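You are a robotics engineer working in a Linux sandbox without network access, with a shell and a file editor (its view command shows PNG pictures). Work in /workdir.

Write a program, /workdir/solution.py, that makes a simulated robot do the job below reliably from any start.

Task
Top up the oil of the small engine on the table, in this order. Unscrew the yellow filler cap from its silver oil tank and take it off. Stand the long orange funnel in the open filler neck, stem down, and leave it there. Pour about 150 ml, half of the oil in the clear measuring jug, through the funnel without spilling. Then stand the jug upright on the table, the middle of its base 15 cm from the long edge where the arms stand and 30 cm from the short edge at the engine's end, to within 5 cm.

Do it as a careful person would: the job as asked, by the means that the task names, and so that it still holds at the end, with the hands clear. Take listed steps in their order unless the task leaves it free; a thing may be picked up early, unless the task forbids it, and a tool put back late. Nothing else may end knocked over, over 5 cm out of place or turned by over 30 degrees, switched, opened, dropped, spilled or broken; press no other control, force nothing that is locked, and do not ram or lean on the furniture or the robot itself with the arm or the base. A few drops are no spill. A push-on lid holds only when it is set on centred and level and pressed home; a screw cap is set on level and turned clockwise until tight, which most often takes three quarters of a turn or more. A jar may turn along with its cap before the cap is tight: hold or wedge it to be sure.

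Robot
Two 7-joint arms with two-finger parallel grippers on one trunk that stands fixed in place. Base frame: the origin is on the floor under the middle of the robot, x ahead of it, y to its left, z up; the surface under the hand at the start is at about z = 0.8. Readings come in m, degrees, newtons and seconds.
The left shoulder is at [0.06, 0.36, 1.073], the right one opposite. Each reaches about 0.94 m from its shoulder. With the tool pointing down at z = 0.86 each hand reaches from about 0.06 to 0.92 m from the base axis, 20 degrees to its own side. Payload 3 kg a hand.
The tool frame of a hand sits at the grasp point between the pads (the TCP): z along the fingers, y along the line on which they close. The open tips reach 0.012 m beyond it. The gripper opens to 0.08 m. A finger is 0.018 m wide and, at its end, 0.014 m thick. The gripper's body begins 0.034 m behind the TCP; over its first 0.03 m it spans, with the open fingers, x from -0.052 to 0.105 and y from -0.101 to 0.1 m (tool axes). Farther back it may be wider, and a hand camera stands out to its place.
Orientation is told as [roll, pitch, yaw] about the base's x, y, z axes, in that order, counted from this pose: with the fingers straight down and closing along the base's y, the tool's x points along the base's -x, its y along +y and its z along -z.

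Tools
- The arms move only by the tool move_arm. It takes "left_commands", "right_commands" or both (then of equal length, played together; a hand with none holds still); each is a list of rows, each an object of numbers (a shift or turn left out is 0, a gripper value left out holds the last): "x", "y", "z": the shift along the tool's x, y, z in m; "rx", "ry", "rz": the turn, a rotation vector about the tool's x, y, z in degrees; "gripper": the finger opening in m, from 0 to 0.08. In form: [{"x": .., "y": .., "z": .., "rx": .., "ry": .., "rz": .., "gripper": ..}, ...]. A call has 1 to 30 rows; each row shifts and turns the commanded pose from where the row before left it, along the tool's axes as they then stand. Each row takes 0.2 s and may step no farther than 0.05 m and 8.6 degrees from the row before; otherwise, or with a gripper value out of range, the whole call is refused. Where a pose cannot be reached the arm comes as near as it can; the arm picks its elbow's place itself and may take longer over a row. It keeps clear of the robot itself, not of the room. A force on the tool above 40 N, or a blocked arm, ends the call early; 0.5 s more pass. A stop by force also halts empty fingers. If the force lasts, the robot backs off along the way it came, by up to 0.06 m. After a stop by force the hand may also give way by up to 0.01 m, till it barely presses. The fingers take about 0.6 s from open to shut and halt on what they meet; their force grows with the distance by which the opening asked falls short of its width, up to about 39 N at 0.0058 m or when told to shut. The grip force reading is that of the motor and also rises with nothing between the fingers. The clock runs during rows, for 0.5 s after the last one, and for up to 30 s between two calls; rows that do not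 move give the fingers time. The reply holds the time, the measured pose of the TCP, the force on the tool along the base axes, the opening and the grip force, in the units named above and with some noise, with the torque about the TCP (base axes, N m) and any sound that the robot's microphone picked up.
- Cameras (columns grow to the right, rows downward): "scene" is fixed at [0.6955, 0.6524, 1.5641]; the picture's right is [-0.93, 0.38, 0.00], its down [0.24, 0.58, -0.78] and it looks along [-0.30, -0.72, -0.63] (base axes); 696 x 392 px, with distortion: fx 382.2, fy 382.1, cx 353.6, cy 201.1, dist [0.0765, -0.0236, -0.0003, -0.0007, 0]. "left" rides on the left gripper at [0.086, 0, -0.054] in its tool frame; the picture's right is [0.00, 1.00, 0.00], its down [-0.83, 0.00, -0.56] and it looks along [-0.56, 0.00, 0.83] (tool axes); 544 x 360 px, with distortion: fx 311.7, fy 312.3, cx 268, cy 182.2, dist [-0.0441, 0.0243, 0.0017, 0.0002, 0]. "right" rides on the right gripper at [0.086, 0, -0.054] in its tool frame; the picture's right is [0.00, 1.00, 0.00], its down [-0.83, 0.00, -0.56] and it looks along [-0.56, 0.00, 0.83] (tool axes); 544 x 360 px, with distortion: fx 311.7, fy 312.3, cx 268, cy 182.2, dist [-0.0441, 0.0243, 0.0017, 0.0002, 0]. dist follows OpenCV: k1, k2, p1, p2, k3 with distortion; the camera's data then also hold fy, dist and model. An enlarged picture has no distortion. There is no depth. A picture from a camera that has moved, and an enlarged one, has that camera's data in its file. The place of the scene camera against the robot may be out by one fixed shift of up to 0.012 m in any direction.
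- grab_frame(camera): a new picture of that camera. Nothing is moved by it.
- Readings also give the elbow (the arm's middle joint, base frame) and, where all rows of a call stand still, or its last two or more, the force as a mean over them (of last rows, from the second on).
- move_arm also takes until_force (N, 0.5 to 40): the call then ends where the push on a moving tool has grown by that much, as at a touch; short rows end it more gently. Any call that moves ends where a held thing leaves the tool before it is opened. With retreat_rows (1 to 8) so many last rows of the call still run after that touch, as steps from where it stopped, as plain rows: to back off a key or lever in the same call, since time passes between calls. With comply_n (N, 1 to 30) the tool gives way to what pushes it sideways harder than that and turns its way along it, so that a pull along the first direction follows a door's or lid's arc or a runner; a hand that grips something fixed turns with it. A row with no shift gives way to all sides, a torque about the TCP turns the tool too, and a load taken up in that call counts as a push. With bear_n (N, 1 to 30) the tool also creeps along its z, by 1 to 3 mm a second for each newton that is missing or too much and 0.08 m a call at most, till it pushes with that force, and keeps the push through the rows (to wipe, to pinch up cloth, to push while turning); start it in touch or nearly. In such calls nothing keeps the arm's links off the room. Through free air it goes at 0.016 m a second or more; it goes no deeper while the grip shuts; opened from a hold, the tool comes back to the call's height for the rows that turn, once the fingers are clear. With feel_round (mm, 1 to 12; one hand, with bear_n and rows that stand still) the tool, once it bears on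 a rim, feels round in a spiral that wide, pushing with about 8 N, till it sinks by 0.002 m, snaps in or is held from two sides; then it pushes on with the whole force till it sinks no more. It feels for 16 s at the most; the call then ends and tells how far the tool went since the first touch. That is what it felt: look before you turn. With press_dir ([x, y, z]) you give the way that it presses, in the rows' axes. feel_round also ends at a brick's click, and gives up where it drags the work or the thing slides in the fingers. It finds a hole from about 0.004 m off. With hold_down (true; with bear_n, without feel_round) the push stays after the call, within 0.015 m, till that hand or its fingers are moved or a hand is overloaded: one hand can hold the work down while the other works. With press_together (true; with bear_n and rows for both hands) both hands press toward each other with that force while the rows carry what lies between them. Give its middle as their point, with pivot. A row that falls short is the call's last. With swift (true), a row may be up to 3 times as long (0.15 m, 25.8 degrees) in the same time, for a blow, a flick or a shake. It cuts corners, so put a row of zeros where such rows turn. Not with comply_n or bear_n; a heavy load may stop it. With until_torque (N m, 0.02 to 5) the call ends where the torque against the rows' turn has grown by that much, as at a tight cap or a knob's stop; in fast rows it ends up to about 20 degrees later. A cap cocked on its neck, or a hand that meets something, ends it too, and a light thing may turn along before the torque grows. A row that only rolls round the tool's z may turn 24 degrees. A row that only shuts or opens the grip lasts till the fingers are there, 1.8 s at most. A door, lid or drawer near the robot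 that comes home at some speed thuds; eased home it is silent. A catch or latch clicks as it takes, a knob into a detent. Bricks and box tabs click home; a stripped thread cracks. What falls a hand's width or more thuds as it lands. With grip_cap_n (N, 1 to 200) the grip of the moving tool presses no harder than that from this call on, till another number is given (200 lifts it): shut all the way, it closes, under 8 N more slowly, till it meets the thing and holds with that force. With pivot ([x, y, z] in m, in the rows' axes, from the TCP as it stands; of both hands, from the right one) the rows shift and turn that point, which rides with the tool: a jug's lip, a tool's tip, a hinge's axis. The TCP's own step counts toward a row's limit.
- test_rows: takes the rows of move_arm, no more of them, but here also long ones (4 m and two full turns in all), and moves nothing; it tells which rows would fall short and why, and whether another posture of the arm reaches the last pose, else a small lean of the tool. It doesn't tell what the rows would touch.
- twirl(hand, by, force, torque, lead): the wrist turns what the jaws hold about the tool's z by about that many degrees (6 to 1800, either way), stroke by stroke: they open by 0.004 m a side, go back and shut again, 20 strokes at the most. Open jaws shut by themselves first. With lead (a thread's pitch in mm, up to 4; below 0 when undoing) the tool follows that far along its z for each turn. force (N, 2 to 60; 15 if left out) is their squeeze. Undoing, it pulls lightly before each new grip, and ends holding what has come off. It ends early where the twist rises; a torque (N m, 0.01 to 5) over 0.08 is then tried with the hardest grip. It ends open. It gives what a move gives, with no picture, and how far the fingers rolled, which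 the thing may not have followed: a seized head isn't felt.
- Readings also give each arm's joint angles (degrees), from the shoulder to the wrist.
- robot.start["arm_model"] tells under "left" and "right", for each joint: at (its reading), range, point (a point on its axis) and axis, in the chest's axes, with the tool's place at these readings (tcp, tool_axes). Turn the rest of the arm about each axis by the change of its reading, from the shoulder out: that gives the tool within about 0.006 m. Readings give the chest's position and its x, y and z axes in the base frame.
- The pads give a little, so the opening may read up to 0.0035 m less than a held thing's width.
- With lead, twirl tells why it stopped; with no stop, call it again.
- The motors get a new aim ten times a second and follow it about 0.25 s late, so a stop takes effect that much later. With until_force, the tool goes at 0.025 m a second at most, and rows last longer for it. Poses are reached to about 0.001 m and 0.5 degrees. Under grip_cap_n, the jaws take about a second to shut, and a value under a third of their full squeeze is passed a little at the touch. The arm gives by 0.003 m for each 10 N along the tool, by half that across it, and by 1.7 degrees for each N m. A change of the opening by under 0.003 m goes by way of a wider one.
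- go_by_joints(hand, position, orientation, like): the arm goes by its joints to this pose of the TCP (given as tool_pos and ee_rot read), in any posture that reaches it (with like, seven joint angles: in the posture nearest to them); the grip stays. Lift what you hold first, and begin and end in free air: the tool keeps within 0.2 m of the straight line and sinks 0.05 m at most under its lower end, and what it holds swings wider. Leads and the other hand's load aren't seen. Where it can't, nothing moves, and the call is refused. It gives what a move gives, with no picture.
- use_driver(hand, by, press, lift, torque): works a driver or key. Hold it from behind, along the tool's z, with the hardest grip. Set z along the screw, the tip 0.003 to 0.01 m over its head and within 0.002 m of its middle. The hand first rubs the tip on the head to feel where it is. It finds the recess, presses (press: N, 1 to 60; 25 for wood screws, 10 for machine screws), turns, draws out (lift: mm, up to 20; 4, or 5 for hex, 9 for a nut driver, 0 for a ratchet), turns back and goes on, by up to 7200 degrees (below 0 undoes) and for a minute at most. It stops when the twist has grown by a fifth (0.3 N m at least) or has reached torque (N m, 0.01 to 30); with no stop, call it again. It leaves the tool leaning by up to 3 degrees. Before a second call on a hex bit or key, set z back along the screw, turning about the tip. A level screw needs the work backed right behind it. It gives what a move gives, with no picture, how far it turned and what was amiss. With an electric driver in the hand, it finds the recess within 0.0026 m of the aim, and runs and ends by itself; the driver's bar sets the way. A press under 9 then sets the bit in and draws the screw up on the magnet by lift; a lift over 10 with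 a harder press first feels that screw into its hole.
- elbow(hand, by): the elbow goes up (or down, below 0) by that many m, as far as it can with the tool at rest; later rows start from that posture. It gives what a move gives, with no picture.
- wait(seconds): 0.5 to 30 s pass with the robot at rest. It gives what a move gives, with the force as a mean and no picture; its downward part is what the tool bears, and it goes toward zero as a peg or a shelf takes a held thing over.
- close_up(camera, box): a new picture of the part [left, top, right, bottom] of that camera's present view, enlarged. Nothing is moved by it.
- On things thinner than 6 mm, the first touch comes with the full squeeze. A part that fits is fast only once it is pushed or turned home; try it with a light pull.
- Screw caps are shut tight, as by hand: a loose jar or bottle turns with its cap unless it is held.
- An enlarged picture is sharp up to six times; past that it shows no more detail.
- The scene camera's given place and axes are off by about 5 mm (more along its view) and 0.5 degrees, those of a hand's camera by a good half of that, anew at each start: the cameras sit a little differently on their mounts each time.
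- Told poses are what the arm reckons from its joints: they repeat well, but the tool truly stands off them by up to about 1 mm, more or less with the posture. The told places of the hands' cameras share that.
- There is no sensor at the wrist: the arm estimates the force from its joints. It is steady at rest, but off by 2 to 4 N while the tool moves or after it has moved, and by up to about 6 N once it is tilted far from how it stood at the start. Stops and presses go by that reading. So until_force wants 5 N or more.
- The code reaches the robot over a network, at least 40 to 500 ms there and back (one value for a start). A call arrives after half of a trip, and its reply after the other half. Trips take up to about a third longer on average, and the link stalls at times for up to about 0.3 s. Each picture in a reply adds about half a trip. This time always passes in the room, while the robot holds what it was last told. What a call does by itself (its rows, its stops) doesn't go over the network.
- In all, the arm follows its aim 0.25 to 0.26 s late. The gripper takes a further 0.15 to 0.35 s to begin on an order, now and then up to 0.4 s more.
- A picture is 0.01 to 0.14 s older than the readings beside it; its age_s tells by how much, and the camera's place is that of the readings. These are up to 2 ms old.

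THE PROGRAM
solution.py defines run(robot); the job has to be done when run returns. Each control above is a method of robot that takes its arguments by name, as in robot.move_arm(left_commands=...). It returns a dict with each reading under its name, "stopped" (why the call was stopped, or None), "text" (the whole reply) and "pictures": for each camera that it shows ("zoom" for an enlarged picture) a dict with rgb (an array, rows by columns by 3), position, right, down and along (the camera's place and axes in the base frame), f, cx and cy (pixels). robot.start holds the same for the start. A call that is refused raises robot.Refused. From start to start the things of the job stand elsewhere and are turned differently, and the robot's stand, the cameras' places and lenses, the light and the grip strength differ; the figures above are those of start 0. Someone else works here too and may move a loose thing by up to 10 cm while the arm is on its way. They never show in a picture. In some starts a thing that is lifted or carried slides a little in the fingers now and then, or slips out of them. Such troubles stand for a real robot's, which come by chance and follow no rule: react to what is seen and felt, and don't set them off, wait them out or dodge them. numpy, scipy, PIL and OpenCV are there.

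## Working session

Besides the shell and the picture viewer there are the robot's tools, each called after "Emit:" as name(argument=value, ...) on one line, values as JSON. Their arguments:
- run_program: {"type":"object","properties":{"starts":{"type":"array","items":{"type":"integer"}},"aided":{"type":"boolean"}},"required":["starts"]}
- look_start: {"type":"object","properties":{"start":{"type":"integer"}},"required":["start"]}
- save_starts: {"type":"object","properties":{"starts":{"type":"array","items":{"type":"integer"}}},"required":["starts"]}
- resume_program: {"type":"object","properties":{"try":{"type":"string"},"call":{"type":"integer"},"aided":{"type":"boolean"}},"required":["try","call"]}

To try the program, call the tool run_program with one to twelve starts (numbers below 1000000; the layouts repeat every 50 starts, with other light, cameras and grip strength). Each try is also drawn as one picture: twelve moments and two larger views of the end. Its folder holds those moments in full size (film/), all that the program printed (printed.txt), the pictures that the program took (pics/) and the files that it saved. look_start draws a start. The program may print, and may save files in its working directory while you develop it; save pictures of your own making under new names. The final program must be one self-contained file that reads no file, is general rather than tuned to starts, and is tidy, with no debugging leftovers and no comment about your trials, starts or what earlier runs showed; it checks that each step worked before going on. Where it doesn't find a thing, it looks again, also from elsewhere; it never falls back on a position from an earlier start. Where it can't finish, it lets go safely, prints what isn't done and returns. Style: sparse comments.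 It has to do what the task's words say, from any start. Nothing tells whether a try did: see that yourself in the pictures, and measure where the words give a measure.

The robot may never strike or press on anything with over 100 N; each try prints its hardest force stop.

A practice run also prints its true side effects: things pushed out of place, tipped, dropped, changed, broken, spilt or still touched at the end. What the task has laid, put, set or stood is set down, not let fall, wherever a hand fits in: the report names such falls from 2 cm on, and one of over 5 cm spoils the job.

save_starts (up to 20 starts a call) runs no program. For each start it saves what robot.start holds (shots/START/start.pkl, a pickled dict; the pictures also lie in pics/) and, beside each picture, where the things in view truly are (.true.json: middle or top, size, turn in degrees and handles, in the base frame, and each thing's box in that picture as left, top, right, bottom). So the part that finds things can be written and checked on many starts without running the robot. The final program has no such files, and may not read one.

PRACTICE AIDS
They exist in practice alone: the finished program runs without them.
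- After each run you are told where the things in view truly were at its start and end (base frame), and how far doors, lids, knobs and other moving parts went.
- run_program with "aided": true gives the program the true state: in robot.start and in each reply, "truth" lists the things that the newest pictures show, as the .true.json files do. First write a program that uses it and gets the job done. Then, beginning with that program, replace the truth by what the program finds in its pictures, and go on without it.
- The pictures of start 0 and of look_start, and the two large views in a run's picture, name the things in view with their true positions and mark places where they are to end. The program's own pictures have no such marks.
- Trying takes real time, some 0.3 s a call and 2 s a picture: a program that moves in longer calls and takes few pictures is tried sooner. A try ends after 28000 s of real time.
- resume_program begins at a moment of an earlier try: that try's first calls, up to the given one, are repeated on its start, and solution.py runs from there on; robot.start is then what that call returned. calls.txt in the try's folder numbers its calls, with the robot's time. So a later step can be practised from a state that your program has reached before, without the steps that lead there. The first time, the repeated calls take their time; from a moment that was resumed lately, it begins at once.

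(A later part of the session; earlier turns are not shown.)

View /workdir/view/a.png

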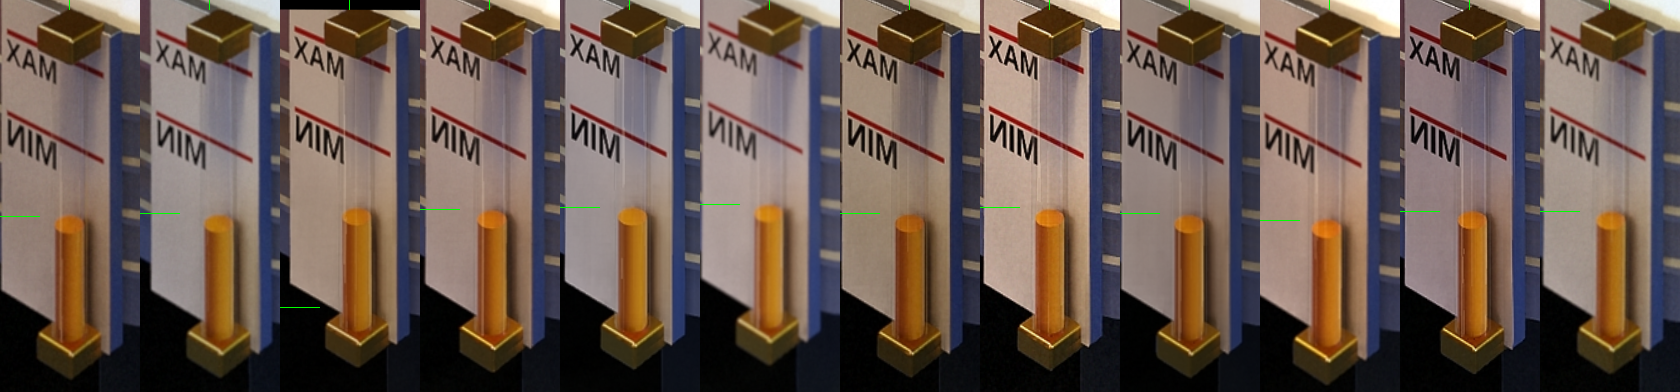

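```bash
cd /workdir && cat src/a_geom.py src/b_arm.py
```

```text
"""Top up a small engine's oil: cap off, funnel in, pour 150 ml, stand the jug on its place."""
import math
import warnings

import cv2
import numpy as np
from scipy.ndimage import map_coordinates
from scipy.optimize import brentq, least_squares
from scipy.spatial.transform import Rotation

X, Y, UP = np.eye(3)
TABLE = 0.8
TOOL_DOWN = np.diag([-1.0, 1.0, -1.0])


class Failed(Exception):
    """A step that cannot be finished."""


# ---------------------------------------------------------------- geometry

def unit(v):
    v = np.asarray(v, float)
    return v / np.linalg.norm(v, axis=-1, keepdims=True)


def az(deg):
    a = np.radians(deg)
    return np.stack([np.cos(a), np.sin(a), np.zeros_like(a)], -1)


def azimuth(v):
    return math.degrees(math.atan2(v[1], v[0]))


def wrap(deg):
    return (deg + 180) % 360 - 180


def at_height(p, z):
    return np.array([p[0], p[1], z])


def apart(a, b):
    return math.hypot(a[0] - b[0], a[1] - b[1])


def pose(p=(0, 0, 0), R=np.eye(3)):
    T = np.eye(4)
    T[:3, :3], T[:3, 3] = R, p
    return T


def turn(axis, deg):
    return Rotation.from_rotvec(unit(axis) * math.radians(deg)).as_matrix()


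def axes(z, x):
    z = unit(z)
    x = unit(x - z * (x @ z))
    return np.column_stack([x, np.cross(z, x), z])


def moved(T, by):
    return pose(T[:3, 3] + by, T[:3, :3])


def backed(T, distance):
    return moved(T, -distance * T[:3, 2])


def apply(T, points):
    return np.asarray(points) @ T[:3, :3].T + T[:3, 3]


def inv(T):
    return np.linalg.inv(T)


def gap(A, B):
    """Distance (m) and angle (degrees) between two poses."""
    angle = Rotation.from_matrix(A[:3, :3].T @ B[:3, :3]).magnitude()
    return np.linalg.norm(A[:3, 3] - B[:3, 3]), math.degrees(angle)


def between(way, step, angle):
    """The poses along a way, its first left out, no farther apart than step and angle."""
    out = []
    for A, B in zip(way, way[1:]):
        distance, degrees = gap(A, B)
        n = max(1, math.ceil(max(distance / step, degrees / angle) - 1e-6))
        spin = Rotation.from_matrix(A[:3, :3].T @ B[:3, :3]).as_rotvec()
        for f in np.arange(1, n + 1) / n:
            out.append(pose(A[:3, 3] + f * (B[:3, 3] - A[:3, 3]),
                            A[:3, :3] @ Rotation.from_rotvec(f * spin).as_matrix()))
    return out


# ---------------------------------------------------------------- arms

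# Balls (x, y, z, radius) round the hand, in the tool frame.
HAND_BALLS = np.array([
    [0, 0.04, -0.01, 0.02], [0, -0.04, -0.01, 0.02], [0, 0.068, -0.065, 0.042],
    [0, -0.068, -0.065, 0.042], [0, 0, -0.08, 0.055], [0.09, 0, -0.065, 0.032],
    [0, 0, -0.14, 0.06], [0, 0, -0.22, 0.065]])
LINK_BALLS = 7


class Chain:
    """Kinematics of one arm, for many postures (radians) at once."""

    def __init__(self, model, chest):
        self.at = np.radians(model['at'])
        self.low, self.high = np.radians(model['range']).T + np.radians([[3], [-3]])
        self.low[3] = math.radians(31)  # keeps the elbow short of full stretch
        self.points = apply(chest, model['point'])
        self.axes = unit(model['axis']) @ chest[:3, :3].T
        self.tool = chest @ pose(model['tcp'], Rotation.from_matrix(np.array(model['tool_axes']).T).as_matrix())
        self.cross = np.array([np.cross(np.eye(3), a) for a in self.axes])

    def forward(self, q):
        d = (q - self.at)[..., None, None]
        spins = np.eye(3) + np.sin(d) * self.cross + (1 - np.cos(d)) * (self.cross @ self.cross)
        R, t = np.tile(np.eye(3), (len(q), 1, 1)), np.zeros((len(q), 3))
        points, directions = np.empty((2, len(q), 7, 3))
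        for i in range(7):
            points[:, i], directions[:, i] = R @ self.points[i] + t, R @ self.axes[i]
            R = R @ spins[:, i]
            t = points[:, i] - R @ self.points[i]
        return R @ self.tool[:3, 3] + t, R @ self.tool[:3, :3], points, directions

    def solve(self, T, q, steps):
        middle, half = (self.low + self.high) / 2, (self.high - self.low) / 2
        for i in range(steps + 1):
            q = np.clip(q, self.low, self.high)
            p, R, points, directions = self.forward(q)
            spin = Rotation.from_matrix(T[:3, :3] @ R.transpose(0, 2, 1)).as_rotvec()
            error = np.hstack([T[:3, 3] - p, 0.3 * spin])
            size = np.linalg.norm(error, axis=1)
            if i == steps:
                return q, size < 1.5e-3
            Jt = np.concatenate([np.cross(directions, p[:, None] - points), 0.3 * directions], 2)
            J = Jt.transpose(0, 2, 1)
            back = Jt @ np.linalg.inv(J @ Jt + (2e-5 + 0.02 * size ** 2)[:, None, None] * np.eye(6))
            pull = -0.08 * (i < 0.6 * steps - 1) * ((q - middle) / half)[..., None] ** 7
            dq = (back @ (error[..., None] - J @ pull) + pull)[..., 0]
            q = q + dq / np.maximum(1, 2 * np.abs(dq).max(1, keepdims=True))

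    def balls(self, q, load=()):
        p, R, points, _ = self.forward(q)
        shoulder, elbow, wrist = points[:, 1], points[:, 3], points[:, 5]
        links = [shoulder + f * (elbow - shoulder) for f in (0.33, 0.66, 1)]
        links += [elbow + f * (wrist - elbow) for f in (0.25, 0.5, 0.75, 1)]
        hand = np.vstack([HAND_BALLS, *load])
        centres = np.concatenate([np.stack(links, 1), hand[:, :3] @ R.transpose(0, 2, 1) + p[:, None]], 1)
        return centres, np.r_[np.full(LINK_BALLS, 0.072), hand[:, 3]]


class Room:
    """What the arms keep clear of: named rounded boxes."""

    def __init__(self):
        self.boxes = {}
        self.put('table', pose(), [-2, -2, 0], [2, 2, TABLE])
        self.put('post', pose(), [-0.06, 0, 0], [0, 0, 2], 0.035)
        self.put('clutter', pose(), [0.3, -2, 0], [2, 2, TABLE + 0.08])

    def put(self, name, frame, low, high, radius=0.0):
        low, high = np.array(low, float), np.array(high, float)
        self.boxes[name] = inv(frame @ pose((low + high) / 2)), (high - low) / 2, radius

    def drop(self, name):
        self.boxes.pop(name, None)

    def distance(self, points, without=()):
        out = np.full(points.shape[:-1], 1.0)
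        for name, (to_box, half, radius) in self.boxes.items():
            if name not in without:
                d = np.abs(apply(to_box, points)) - half
                out = np.minimum(out, np.linalg.norm(np.maximum(d, 0), axis=-1) + np.minimum(d.max(-1), 0) - radius)
        return out


class Arm:
    def __init__(self, robot, state, room, name):
        self.robot, self.state, self.room, self.name = robot, state, room, name
        self.side = 1 if name == 'left' else -1
        self.chain = Chain(state['arm_model'][name], pose(state['chest position'], np.array(state['chest axes']).T))
        self.shoulder = self.chain.points[1]
        self.aim = self.pose()
        self.mount = inv(self.aim) @ View(state['pictures'][name]).pose
        self.lens = View(state['pictures'][name])
        self.other = None
        self.load = []
        self.random = np.random.default_rng(0)

    def read(self, key):
        return np.array(self.state[f'{self.name}_{key}'])

    def pose(self):
        return pose(self.read('tool_pos'), Rotation.from_euler('xyz', self.read('ee_rot'), True).as_matrix() @ TOOL_DOWN)

    def joints(self):
        return np.radians(self.read('joint angles'))

    def call(self, control, **arguments):
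        reply = getattr(self.robot, control)(**arguments)
        self.state.update(reply)
        return not reply['stopped']

    # Straight moves. Rows are steps from the commanded pose, which self.aim follows.

    def rows(self, poses):
        out = []
        for A, B in zip([self.aim] + poses, poses):
            step = inv(A) @ B
            values = np.r_[step[:3, 3], Rotation.from_matrix(step[:3, :3]).as_rotvec(degrees=True)]
            out.append(dict(zip(('x', 'y', 'z', 'rx', 'ry', 'rz'), map(float, values))))
        return out

    def line(self, *way, step=0.035, angle=7.0, **options):
        """Goes through the poses; tells whether it got to the last."""
        poses = between([self.aim, *way], step, angle)
        size = math.ceil(len(poses) / math.ceil(len(poses) / 30))
        for i in range(0, len(poses), size):
            part = poses[i:i + size]
            done = self.call('move_arm', **{f'{self.name}_commands': self.rows(part)}, **options)
            now = self.pose()
            distance, degrees = gap(now, part[-1])
            if not done or distance > 0.008 or degrees > 4:
                fine = between([self.aim, *part], 0.0005, 0.5)
                nearest = min(fine, key=lambda T: np.abs(T - now)[:3].dot([0.1, 0.1, 0.1, 1]).sum())
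                self.aim = nearest if not done and gap(now, nearest)[0] < 0.005 else now
                return False
            self.aim = part[-1]
        return True

    def shift(self, by, **options):
        return self.line(moved(self.aim, np.asarray(by)), **options)

    def grip(self, opening):
        self.call('move_arm', **{f'{self.name}_commands': [{'gripper': opening}]})
        return float(self.read('opening'))

    # Free moves, by the joints.

    def clearance(self, q, links_only=False):
        centres, radii = self.chain.balls(q, self.load)
        theirs, their_radii = self.other.chain.balls(self.other.joints()[None], self.other.load)
        to_arm = (np.linalg.norm(centres[:, :, None] - theirs[0], axis=-1) - their_radii).min(-1) - radii
        to_room = self.room.distance(centres) - radii
        return np.minimum(to_arm.min(1) - 0.01, to_room[:, :LINK_BALLS if links_only else None].min(1))

    def postures(self, T, then=()):
        """Postures at T from which straight moves get through the poses of then: (cost, joints), best first."""
        chain, now = self.chain, self.joints()
        wrists = [apply(P, [0, 0, -0.207]) for P in (T, *then)]
        if np.linalg.norm(np.array(wrists) - self.shoulder, axis=1).max() > 0.81:
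            return []
        seeds = now + self.random.normal(size=(36, 7)) * np.linspace(0, 1.2, 36)[:, None]
        seeds[1::2, 6] = self.random.uniform(chain.low[6], chain.high[6], 18)
        first, good = chain.solve(T, seeds, 30)
        first = first[good]
        if not len(first):
            return []
        q, room = first, self.clearance(first, links_only=True)
        margin = np.minimum(q - chain.low, chain.high - q)
        for P in between([T, *then], 0.04, 10):
            after, good = chain.solve(P, q, 4)
            good &= np.abs(after - q).max(1) < 0.6
            if not good.any():
                return []
            first, q = first[good], after[good]
            room = np.minimum(room[good], self.clearance(q, links_only=True))
            margin = np.minimum(margin[good], np.minimum(q - chain.low, chain.high - q))
        elbow = chain.forward(first)[2][:, 3]
        cost = (0.15 * np.abs(first - now).sum(1) + 12 * np.maximum(0, 0.3 - margin).sum(1)
                + 60 * np.maximum(0, 0.05 - room) + 15 * np.maximum(0, self.shoulder[2] + 0.17 - elbow[:, 2]))
        return [(cost[i], first[i]) for i in np.argsort(cost) if room[i] > 0.005]

    def passable(self, a, b):
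        room = self.clearance(np.linspace(a, b, 3 + int(np.abs(b - a).max() / 0.08)))
        return room.min() > min(0.03, room[0], room[-1]) - 0.004

    def route(self, goal):
        now = self.joints()
        if self.passable(now, goal):
            return [goal]
        stops = (now + goal) / 2 + self.random.normal(size=(200, 7)) * self.random.uniform(0.1, 0.7, (200, 1))
        stops = np.clip(stops, self.chain.low, self.chain.high)
        stops = stops[self.clearance(stops) > 0.04]
        length = np.linalg.norm(stops - now, axis=1) + np.linalg.norm(stops - goal, axis=1)
        for stop in stops[np.argsort(length)[:60]]:
            if self.passable(now, stop) and self.passable(stop, goal):
                return [stop, goal]
        return None

    def swing(self, goal, T=None):
        """One joint move, halved until the tool stays near its straight line."""
        now = self.joints()
        p, R, _, _ = self.chain.forward(np.linspace(now, goal, 13))
        stray = np.linalg.norm(p - np.linspace(p[0], p[-1], 13), axis=1).max()
        if stray > 0.16 or p[:, 2].min() < min(p[0, 2], p[-1, 2]) - 0.035:
            return self.swing((now + goal) / 2) and self.swing(goal, T)
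        T = pose(p[-1], R[-1]) if T is None else T
        with warnings.catch_warnings():
            warnings.simplefilter('ignore')
            angles = Rotation.from_matrix(T[:3, :3] @ TOOL_DOWN).as_euler('xyz', degrees=True)
        try:
            done = self.call('go_by_joints', hand=self.name, position=T[:3, 3].tolist(),
                             orientation=angles.tolist(), like=np.degrees(goal).tolist())
        except self.robot.Refused:
            return False
        done = done and gap(self.pose(), T)[0] < 0.008
        self.aim = T if done else self.pose()
        return done

    def go(self, T, then=()):
        for _, q in self.postures(T, then)[:4]:
            stops = self.route(q)
            if stops and all(self.swing(s, T if s is q else None) for s in stops):
                return True
        return False

    def park(self):
        T = pose([0.3, 0.55 * self.side, 1.3], TOOL_DOWN)
        return gap(self.aim, T)[0] < 0.01 or self.go(T)

    # The hand's camera.

    def eye_pose(self, eye, target, down):
        along = unit(target - eye)
        return pose(eye, axes(along, np.cross(down, along))) @ inv(self.mount)

    def look_from(self, eyes, target, downs=(X + UP,)):
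        """Points the camera at the target from the first place that serves."""
        for eye in eyes:
            for down in downs:
                T = self.eye_pose(np.asarray(eye, float), target, down)
                if (self.room.distance(apply(T, HAND_BALLS[:, :3])) - HAND_BALLS[:, 3]).min() > 0.02 and self.go(T):
                    return True
        return False

    def view(self):
        return View(self.robot.grab_frame(camera=self.name)['pictures'][self.name])

    def zoom(self, target, span):
        """An enlarged picture, about span metres high at the target."""
        local = apply(inv(self.pose() @ self.mount), target)
        u, v = self.lens.project(apply(self.lens.pose, local))
        h, w = self.lens.rgb.shape[:2]
        high = float(np.clip(span * self.lens.f[1] / local[2], h / 6, h - 2)) / 2
        wide = high * w / h
        u, v = np.clip(u, wide, w - wide), np.clip(v, high, h - high)
        box = [int(u - wide), int(v - high), int(u + wide), int(v + high)]
        return View(self.robot.close_up(camera=self.name, box=box)['pictures']['zoom'])
```

```bash
cd /workdir && cat src/c_view.py
```

```text
# ---------------------------------------------------------------- pictures

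class View:
    def __init__(self, picture):
        self.rgb = np.asarray(picture['rgb'])
        self.eye = np.array(picture['position'], float)
        self.pose = pose(self.eye, np.column_stack([picture['right'], picture['down'], picture['along']]))
        self.f = np.array([picture['f'], picture.get('fy') or picture['f']])
        self.centre = np.array([picture['cx'], picture['cy']])
        self.dist = np.zeros(5) if picture.get('dist') is None else np.array(picture['dist'], float)

    def project(self, points):
        local = (np.asarray(points) - self.eye) @ self.pose[:3, :3]
        depth = np.maximum(local[..., 2], 1e-4)
        x, y = np.clip(local[..., 0] / depth, -1.6, 1.6), np.clip(local[..., 1] / depth, -1.6, 1.6)
        k1, k2, p1, p2, k3 = self.dist
        r = x * x + y * y
        gain = 1 + r * (k1 + r * (k2 + r * k3))
        bent = [x * gain + 2 * p1 * x * y + p2 * (r + 2 * x * x), y * gain + p1 * (r + 2 * y * y) + 2 * p2 * x * y]
        return np.stack(bent, -1) * self.f + self.centre

    def rays(self, pixels):
        flat = (np.asarray(pixels, float).reshape(-1, 1, 2) - self.centre) / self.f
        flat = cv2.undistortPoints(flat, np.eye(3), self.dist)[:, 0]
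        return unit(np.c_[flat, np.ones(len(flat))] @ self.pose[:3, :3].T)

    def on_level(self, pixels, z):
        rays = self.rays(pixels)
        return self.eye + rays * ((z - self.eye[2]) / np.minimum(rays[:, 2], -1e-3))[:, None]

    def shows(self, points, margin=2):
        pixels = self.project(points)
        return ((pixels >= margin) & (pixels <= np.array(self.rgb.shape[1::-1]) - 1 - margin)).all(-1)

    def sample(self, image, points):
        pixels = self.project(points)
        return map_coordinates(image, [pixels[..., 1], pixels[..., 0]], float, order=1, mode='nearest')

    def rectify(self, image, grid):
        pixels = self.project(grid).astype(np.float32)
        return cv2.remap(image, pixels[..., 0], pixels[..., 1], cv2.INTER_LINEAR)

    def coloured(self, hue, saturation, value):
        h, s, v = cv2.split(cv2.cvtColor(cv2.GaussianBlur(self.rgb.astype(np.float32) / 255, (0, 0), 0.7),
                                         cv2.COLOR_RGB2HSV))
        return ((h > hue[0]) & (h < hue[1]) & (s > saturation) & (v > value)).astype(np.uint8)

    def cloth(self):
        return self.coloured((205, 255), 0.3, 0.03)


def level_grid(view, z, cell):
    """Points of the level z under the view, rows along x and columns along y."""
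    h, w = view.rgb.shape[:2]
    corners = view.on_level([(0, 0), (w, 0), (0, h), (w, h)], z)
    low, high = np.maximum(corners.min(0), [0.05, -0.95, z]), np.minimum(corners.max(0), [1.15, 0.95, z])
    xs, ys = (np.arange(low[i], max(high[i], low[i] + 0.2), cell) for i in (0, 1))
    return np.stack(np.meshgrid(xs, ys, [z], indexing='ij'), -1)[:, :, 0]


def disc(radius):
    n = math.ceil(radius)
    return (np.hypot(*np.mgrid[-n:n + 1, -n:n + 1]) <= radius).astype(np.float32)


def peaks(score, count, spacing):
    score = score.copy()
    for _ in range(count):
        i, j = np.unravel_index(score.argmax(), score.shape)
        yield i, j, score[i, j]
        score[max(0, i - spacing):i + spacing, max(0, j - spacing):j + spacing] = score.min()


def filled(mask):
    contours, _ = cv2.findContours(cv2.morphologyEx(mask, cv2.MORPH_CLOSE, np.ones((3, 3))),
                                   cv2.RETR_EXTERNAL, cv2.CHAIN_APPROX_SIMPLE)
    return cv2.drawContours(np.zeros_like(mask), contours, -1, 1, cv2.FILLED)


def settle(misses, limits, scales):
    """Robust Gauss-Newton from zero. misses(x) gives residuals and their weights; x is held to its limits."""
    x = np.zeros(len(limits))
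    for scale in scales:
        miss, weight = misses(x)
        slopes = np.array([(misses(x + 0.05 * d)[0] - miss) / 0.05 for d in np.eye(len(x))]).T
        weight = weight / (scale ** 2 + miss ** 2)
        x = x - np.linalg.solve(slopes.T @ (slopes * weight[:, None]) + np.diag(1 / limits ** 2),
                                slopes.T @ (weight * miss) + x / limits ** 2)
    return x


def straight_edge(points):
    """Most of the points lie on the line second = a + b * first; gives a, b and their number."""
    random = np.random.default_rng(0)
    best = np.zeros(len(points), bool)
    for _ in range(150 if len(points) > 30 else 0):
        p, q = points[random.choice(len(points), 2, replace=False)]
        if abs(q[0] - p[0]) > 0.05 and abs(q[1] - p[1]) < 0.6 * abs(q[0] - p[0]):
            near = np.abs(p[1] + (points[:, 0] - p[0]) * (q[1] - p[1]) / (q[0] - p[0]) - points[:, 1]) < 0.003
            best = near if near.sum() > best.sum() else best
    if best.sum() < 30:
        return 0.0, 0.0, 0
    b, a = np.polyfit(*points[best].T, 1)
    return a, b, best.sum()


def find_corner(view):
    """The table's corner between the arms' long edge and the right end: x across the table, y along it."""
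    grid = level_grid(view, TABLE, 0.002)
    mask = cv2.morphologyEx(view.rectify(view.cloth(), grid), cv2.MORPH_OPEN, np.ones((3, 3)))
    count, labels, stats, _ = cv2.connectedComponentsWithStats(mask)
    if count < 2:
        return None
    table = labels == 1 + stats[1:, cv2.CC_STAT_AREA].argmax()
    near = grid[table.argmax(0), np.arange(table.shape[1])][table.any(0)]
    end = grid[np.arange(len(table)), table.argmax(1)][table.any(1)]
    x0, slope, long_run = straight_edge(near[view.shows(near, 8)][:, [1, 0]])
    y0, end_slope, short_run = straight_edge(end[view.shows(end, 8)][:, :2])
    if long_run < 100 or short_run < 50 or abs(slope + end_slope) > 0.07:
        return None
    y = (y0 + end_slope * x0) / (1 - end_slope * slope)
    return pose([x0 + slope * y, y, TABLE], turn(UP, -math.degrees(math.atan(slope))))


class Turned:
    """A plain-coloured thing that is round about the z of its pose; found by its outline."""

    def __init__(self, profile, colour, rings):
        stations, radii = np.array(profile).T
        self.colour, self.length = colour, stations[-1]
        self.s = np.linspace(0, self.length, rings + 2)
        self.r = np.interp(self.s, stations, radii)
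        self.slope = np.gradient(self.r, self.s)

    def mask(self, view):
        """Its colour, with the edge put half way up the step in red less blue."""
        rough, small, large = filled(view.coloured(*self.colour)), np.ones((3, 3)), np.ones((7, 7))
        warmth = cv2.GaussianBlur(view.rgb[..., 0].astype(np.float32) - view.rgb[..., 2], (0, 0), 0.7)
        inside = 2 * warmth > cv2.dilate(warmth, large) + cv2.erode(warmth, large)
        return filled(cv2.erode(rough, small, iterations=3) | cv2.dilate(rough, small) & inside)

    def outline(self, T, eye):
        """Points of the outline as seen from eye, and which of them count."""
        axis = T[:3, 2]
        centres = T[:3, 3] + self.s[:, None] * axis
        along = (centres - eye) @ axis
        away = centres[0] - eye - along[0] * axis
        u, v = unit(away), np.cross(axis, unit(away))
        grazing = np.arccos(np.clip((self.slope * along - self.r) / np.linalg.norm(away), -1, 1))
        points = [centres + self.r[:, None] * (np.cos(grazing)[:, None] * u + side * np.sin(grazing)[:, None] * v)
                  for side in (1, -1)]
        counts = [np.sin(grazing) > 0.05] * 2
        for i, outward in ((0, -1), (-1, 1)):
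            angles = np.linspace(-1, 1, 4 + int(self.r[i] / 0.003))[1:-1]
            angles = angles * grazing[i] if outward * along[i] < 0 else math.pi + angles * (math.pi - grazing[i])
            points.append(centres[i] + self.r[i] * (np.cos(angles)[:, None] * u + np.sin(angles)[:, None] * v))
            counts.append(np.ones(len(angles), bool))
        return np.vstack(points), np.concatenate(counts)

    def fit(self, views, T, slack, lean, anchor=0.0):
        """Fits the pose, held near T: the point at anchor within slack (m) along each axis of the base,
        the turns about its x and y within lean (degrees). Gives also the share of the outline that matches."""
        fields = []
        for view in views:
            mask = self.mask(view)
            fields.append(cv2.GaussianBlur(cv2.distanceTransform(1 - mask, cv2.DIST_L2, 5) - 0.5 * (1 - mask)
                                           - cv2.distanceTransform(mask, cv2.DIST_L2, 5) + 0.5 * mask, (0, 0), 0.8))

        def placed(x):
            R = T[:3, :3] @ Rotation.from_rotvec([x[3], x[4], 0], degrees=True).as_matrix()
            return pose(T[:3, 3] + x[:3] / 1000 + anchor * (T[:3, 2] - R[:, 2]), R)

        def measure(x):
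            P, out = placed(x), []
            for view, field in zip(views, fields):
                points, counts = self.outline(P, view.eye)
                pixel = 1000 * np.linalg.norm(points - view.eye, axis=1) / view.f[0]
                out.append((view.sample(field, points) * pixel, counts & view.shows(points), pixel))
            return out

        def misses(x):
            miss, seen, _ = map(np.concatenate, zip(*measure(x)))
            return miss, 0.3 * seen

        x = settle(misses, np.r_[1000 * np.array(slack), lean], (8, 8, 5, 5, 3, 3, 2, 2, 1, 1, 1, 1))
        return placed(x), min((seen & (np.abs(miss) < 1.2 + pixel)).sum() / max(seen.sum(), 0.6 * len(seen))
                              for miss, seen, pixel in measure(x))


CAP_HIGH = 0.018
CAP_SEAT = TABLE + 0.212
CAP = Turned([(0, 0.0192), (CAP_HIGH, 0.0192)], ((25, 68), 0.55, 0.2), 3)
FUNNEL = Turned([(0, 0.0055), (0.143, 0.0155), (0.215, 0.0335), (0.229, 0.039)], ((9, 43), 0.55, 0.17), 28)


def find_caps(view, z):
    """Middles of the undersides of all that looks like the cap standing at the level z, best first."""
    cell = 0.002
    grid = level_grid(view, z + CAP_HIGH / 2, cell)
    mask = view.rectify(CAP.mask(view).astype(np.float32), grid)
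    inner, outer = disc(0.016 / cell), disc(0.034 / cell)
    outer -= np.pad(disc(0.026 / cell), (len(outer) - len(disc(0.026 / cell))) // 2)
    score = cv2.filter2D(mask, -1, inner / inner.sum()) - cv2.filter2D(mask, -1, outer / outer.sum())
    found = [CAP.fit([view], pose(at_height(grid[i, j], z)), (0.05, 0.05, 1e-4), (0.05, 0.05))
             for i, j, value in peaks(score, 3, 15) if value > 0.55]
    return [T[:3, 3] for T, share in sorted(found, key=lambda f: -f[1]) if share > 0.7]


def lying_funnel(tip, heading):
    """Its pose on the table: z from the tip to the mouth, x upward."""
    return pose(at_height(tip, TABLE + 0.0055), axes(az(heading) + 0.149 * UP, UP))


def orange_patches(view):
    """The larger orange patches, as points of the level where a lying funnel would be."""
    grid = level_grid(view, TABLE + 0.022, 0.002)
    count, labels, stats, _ = cv2.connectedComponentsWithStats(view.rectify(FUNNEL.mask(view), grid))
    areas = stats[1:, cv2.CC_STAT_AREA]
    return [grid[labels == 1 + i] for i in np.argsort(-areas)[:3] if areas[i] > 450]


def find_lying_funnel(view):
    best, best_share = None, 0.7
    for patch in orange_patches(view):
        middle = patch.mean(0)
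        direction = np.linalg.svd(patch - middle, full_matrices=False)[2][0]
        for d in (direction, -direction):
            s = (patch - middle) @ d
            for start in {round(s.min(), 2), round(s.max() - FUNNEL.length - 0.01, 2)}:
                T, share = FUNNEL.fit([view], lying_funnel(middle + start * d, azimuth(d)), (0.05, 0.05, 5e-4), (20, 0.3))
                if share > best_share:
                    best, best_share = T, share
        if best is not None:
            break
    return best


# The jug's pose: the middle of its base, z up its axis, x toward its handle.
JUG_HIGH = 0.144
RIM_ANGLES = np.arange(0, 360, 4.0)
RIM = az(RIM_ANGLES) * (0.0587 + 0.0114 * np.exp(-0.5 * ((RIM_ANGLES - 180) / 12.6) ** 2))[:, None] + JUG_HIGH * UP
RIM_OUT = unit(np.cross(np.roll(RIM, -1, 0) - np.roll(RIM, 1, 0), UP))
LIP = np.array([-0.071, 0, JUG_HIGH])


def standing_jug(p, heading):
    return pose(at_height(p, TABLE), turn(UP, heading))


def find_jug(view):
    """The standing jug, by the bright line of its rim."""
    cell = 0.0015
    grid = level_grid(view, TABLE + JUG_HIGH, cell)
    light = np.log(cv2.GaussianBlur(view.rgb[..., :2].min(2).astype(np.float32), (0, 0), 0.6) + 15)
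    flat = cv2.GaussianBlur(view.rectify(light, grid), (0, 0), 0.7)
    ridges = np.minimum(cv2.morphologyEx(flat, cv2.MORPH_TOPHAT, disc(3).astype(np.uint8)), 0.3) * view.shows(grid)
    ring = disc(0.0605 / cell)
    ring -= np.pad(disc(0.057 / cell), (len(ring) - len(disc(0.057 / cell))) // 2)
    score = cv2.filter2D(ridges.astype(np.float32), -1, ring / ring.sum(), borderType=cv2.BORDER_CONSTANT)
    offsets = np.arange(-0.008, 0.0081, 0.0004)

    def contrast(T):
        across = view.sample(light, apply(T, RIM[:, None] + RIM_OUT[:, None] * offsets[:, None]))
        return (across[:, 10:-10] - np.maximum(across[:, :-20], across[:, 20:])) * view.shows(apply(T, RIM))[:, None]

    best, best_share = None, 0.7
    for i, j, _ in peaks(score, 3, 20):
        heading = max(range(0, 360, 6), key=lambda a: np.clip(
            contrast(standing_jug(grid[i, j], a))[:, 7:14].max(1), 0, 0.25).sum())
        T = standing_jug(grid[i, j], heading)
        for _ in range(4):
            strength = contrast(T)
            miss, weight = offsets[10:-10][strength.argmax(1)], np.clip(strength.max(1), 0, 0.2)
            weight /= 1 + (miss / 0.002) ** 2
            moves = np.c_[RIM_OUT[:, :2], np.cross(RIM, RIM_OUT)[:, 2], (RIM * RIM_OUT).sum(1)]
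            dx, dy, spin, scale = np.linalg.lstsq(moves * weight[:, None], miss * weight, rcond=None)[0]
            T = T @ pose([dx, dy, 0], turn(UP, np.clip(math.degrees(spin), -6, 6)))
        sharp = contrast(T)[:, 5:16].max(1) > 0.08
        share = min(sharp.mean(), sharp[np.abs(RIM_ANGLES - 180) < 22].mean() + 0.2)
        if share > best_share and abs(scale) < 0.05:
            best, best_share = T, share
    return best


def read_gauge(view, tube):
    """Height of the oil in the sight glass that stands near tube."""
    across = unit(np.cross(UP, tube - view.eye))
    us, zs = np.arange(-0.016, 0.016, 0.0002), TABLE + np.arange(0.072, 0.124, 0.0001)
    grid = at_height(tube, 0) + us[None, :, None] * across + zs[:, None, None] * UP
    red, green, blue = cv2.split(cv2.GaussianBlur(view.rectify(view.rgb.astype(np.float32), grid), (0, 0), 1.5))
    amber = (np.minimum(green, red) - blue) / (red + green + blue + 10)
    foot = np.convolve(amber[:70].mean(0), np.r_[-np.ones(8), np.zeros(9), 0.8 * np.ones(20), np.zeros(9), -np.ones(8)], 'valid')
    middle = foot.argmax() + 27
    column = amber[:, middle - 5:middle + 5].mean(1)
    full, empty = np.median(column[:70]), np.percentile(column, 10)
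    if not view.shows(grid[[0, -1], middle]).all() or full - empty < 0.08:
        return None
    low = np.convolve(column < (full + empty) / 2, np.ones(15), 'valid') == 15
    return zs[low.argmax()] if low.any() else None
```

```bash
cd /workdir && cat dev/t1.py dev/lib.py dev/fake.py; ls dev runs
```

```text
import pickle
def truth(o): return {t['name']:t for t in (o['truth']['things'] if isinstance(o['truth'],dict) else o['truth'])}
def run(robot):
    state=dict(robot.start); room=Room(); Lf=Arm(robot,state,room,'left'); Rr=Arm(robot,state,room,'right'); Lf.other=Rr; Rr.other=Lf
    T=truth(robot.start); out={}
    def snap(a,n):
        o=robot.grab_frame(camera=a.name); out[n]=o['pictures'][a.name]; T.update(truth(o)); print(n,state['time'],a.read('joint angles'))
    room.put('unknown',pose(),[0.55,-2,0],[2,2,1.2])
    print(Lf.look_from([[0.38,0.27,1.42]],np.array([0.38,0.27,0.8])), Rr.look_from([[0.38,-0.25,1.42]],np.array([0.38,-0.25,0.8])))
    snap(Lf,'C'); snap(Rr,'A')
    print(Lf.look_from([[0.52,0.27,1.42]],np.array([0.66,0.2,0.8])), Rr.look_from([[0.52,-0.2,1.42]],np.array([0.72,-0.2,0.9])))
    snap(Lf,'D'); snap(Rr,'B')
    cap=np.array(T['oil filler cap']['centre']); E=pose(at_height(cap,0)); room.drop('unknown')
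    room.put('engine',E,[0.07,-0.25,0],[0.3,0.12,1.19]); room.put('sump',E,[-0.1,-0.28,0],[0.07,0.08,1.0]); room.put('neck',E,[0,0,0],[0,0,1.01],0.02)
    j=T['measuring jug']; yaw=j['yaw']; ax=at_height(np.array(j['centre'])-0.0155*az(yaw),TABLE); room.put('jug',pose(ax),[0,0,0],[0,0,0.085],0.08)
    print('watch',Lf.look_from([cap+0.45*az(a)+0.1*UP for a in (140,130,120)],cap+[-0.02,0,0],downs=(UP,-UP))); snap(Lf,'W')
    z=Lf.zoom(cap+[-0.063,0.035,-0.125],0.1); out['G']=z.__dict__
    print('park',Lf.park())
    g=pose(cap+[0,0,0.003],turn(Y,-15)@TOOL_DOWN)
    print('cap',Rr.go(backed(g,0.1),[g])); snap(Rr,'cap')
    d=unit(at_height(ax-Rr.shoulder,0))
    print('jugtop',Rr.look_from([ax+0.4*UP-k*d for k in (0,0.08,0.16)],ax+0.12*UP,downs=(d+UP,))); snap(Rr,'jug')
    e=az(yaw+30); R=turn(np.cross(UP,e),3.4)@axes(-UP,np.cross(UP,e)); g=pose(ax+0.056*e+0.119*UP,R)
    ok=Rr.go(backed(g,0.13),[g]); print('jugpre',ok)
    if ok: snap(Rr,'jugpre'); Rr.shift(0.1*UP)
    f=np.array(T['long funnel']['centre']); a=az(28)*0.989+UP*0.148; tip=f-0.122*a-0.006*az(118)
    z=turn(a,20)@np.cross(np.cross(a,-UP),a); g=pose(tip+0.13*a,axes(z,-a))
    d=unit(at_height(f-Rr.shoulder,0))
    print('funtop',Rr.look_from([f+0.33*UP-k*d for k in (0.05,0.12,0.2,0.3)],f,downs=(d+UP,))); snap(Rr,'fun')
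    ok=Rr.go(backed(g,0.16),[g]); print('funpre',ok)
    if ok: snap(Rr,'funpre')
    out['truth']=T; pickle.dump(out,open('data.pkl','wb'))
import pickle,glob,time,sys
for f in sorted(glob.glob('/workdir/src/[a-z]_*.py')): exec(compile(open(f).read(),f,'exec'))
np.set_printoptions(precision=4,suppress=True,linewidth=170)
L=lambda f:pickle.load(open(f,'rb'))
ST=[1,3,4,5,8,10,12,13,18,21,23,27]
def D(n): return L(f'/workdir/runs/011_start{n}/data.pkl')
def V(p):
    if 'eye' in p:
        v=View.__new__(View); v.__dict__.update(p); return v
    return View(p)
def mont(ims,cols,out='/workdir/view/a.png',maxw=1700):
    ims=[np.dstack([i]*3) if i.ndim==2 else i for i in ims]; ims=[np.clip(i,0,255).astype(np.uint8) for i in ims]
    h=max(i.shape[0] for i in ims); w=max(i.shape[1] for i in ims); rows=-(-len(ims)//cols); W=np.zeros((h*rows,w*cols,3),np.uint8)
    for k,i in enumerate(ims): W[k//cols*h:k//cols*h+i.shape[0],k%cols*w:k%cols*w+i.shape[1]]=i
    if W.shape[1]>maxw: W=cv2.resize(W,(maxw,int(W.shape[0]*maxw/W.shape[1])),interpolation=cv2.INTER_AREA)
    cv2.imwrite(out,W[...,::-1])
def dots(im,v,P,c=(0,255,0),r=1):
    for u in v.project(np.asarray(P).reshape(-1,3)): cv2.circle(im,(int(round(u[0]*8)),int(round(u[1]*8))),r*6,c,-1,cv2.LINE_AA,3)
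    return im
# kinematic stand-in for offline planning tests
import pickle,json,glob,time,copy
class Fake:
    class Refused(Exception): pass
    def __init__(s,n):
        s.start=pickle.load(open(f'/workdir/shots/{n}/start.pkl','rb')); T={}
        for f in glob.glob(f'/workdir/shots/{n}/pics/*.true.json'):
            for t in json.load(open(f))['things']: T[t['name']]=t
        if 'oil filler cap' not in T: T['oil filler cap']=dict(name='oil filler cap',centre=list(np.round(np.array(T['long funnel']['centre'])-[-0.116,0.413,-0.197],3)))
        s.start['truth']=list(T.values()); s.st=dict(s.start); s.moves=0
        s.ch={h:Chain(s.start['arm_model'][h],pose(s.start['chest position'])) for h in ('left','right')}
    def set(s,h,q):
        p,R,_,_=s.ch[h].forward(q[None]); s.st[h+'_tool_pos']=p[0]; s.st[h+'_joint angles']=np.round(np.degrees(q),1)
        with warnings.catch_warnings():
            warnings.simplefilter('ignore'); s.st[h+'_ee_rot']=Rotation.from_matrix(R[0]@TOOL_DOWN).as_euler('xyz',degrees=True)
        s.st['stopped']=None; return dict(s.st)
    def go_by_joints(s,hand,position,orientation,like): s.moves+=1; s.st['time']+=1; return s.set(hand,np.radians(like))
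    def move_arm(s,left_commands=None,right_commands=None,**k):
        h='left' if left_commands else 'right'; q=np.radians(s.st[h+'_joint angles'])[None]; p,R,_,_=s.ch[h].forward(q); T=pose(p[0],R[0])
        for r in left_commands or right_commands:
            T=T@pose([r.get(a,0) for a in 'xyz'],Rotation.from_rotvec([r.get('r'+a,0) for a in 'xyz'],degrees=True).as_matrix()); q,ok=s.ch[h].solve(T,q,6)
            if 'gripper' in r: s.st[h+'_opening']=r['gripper']
        return s.set(h,q[0])
    def grab_frame(s,camera): return dict(pictures={camera:s.start['pictures'][camera]},truth=[])
    def close_up(s,camera,box): return dict(pictures={'zoom':s.start['pictures'][camera]},truth=[])
dev:
base.py
e1.py
e2.py
e3.py
e4.py
e5.py
e6.py
e7.py
e8.py
fake.py
kin.py
lib.py
m1.py
model.py
mont.py
off.py
study1.py
study2.py
summ.py
t1.py

runs:
003_start0
004_start3
005_start3
006_start6
007_start0
008_start0
009_start0
010_start0
011_start1
011_start10
011_start12
011_start13
011_start18
011_start21
011_start23
011_start27
011_start3
011_start4
011_start5
011_start8
```

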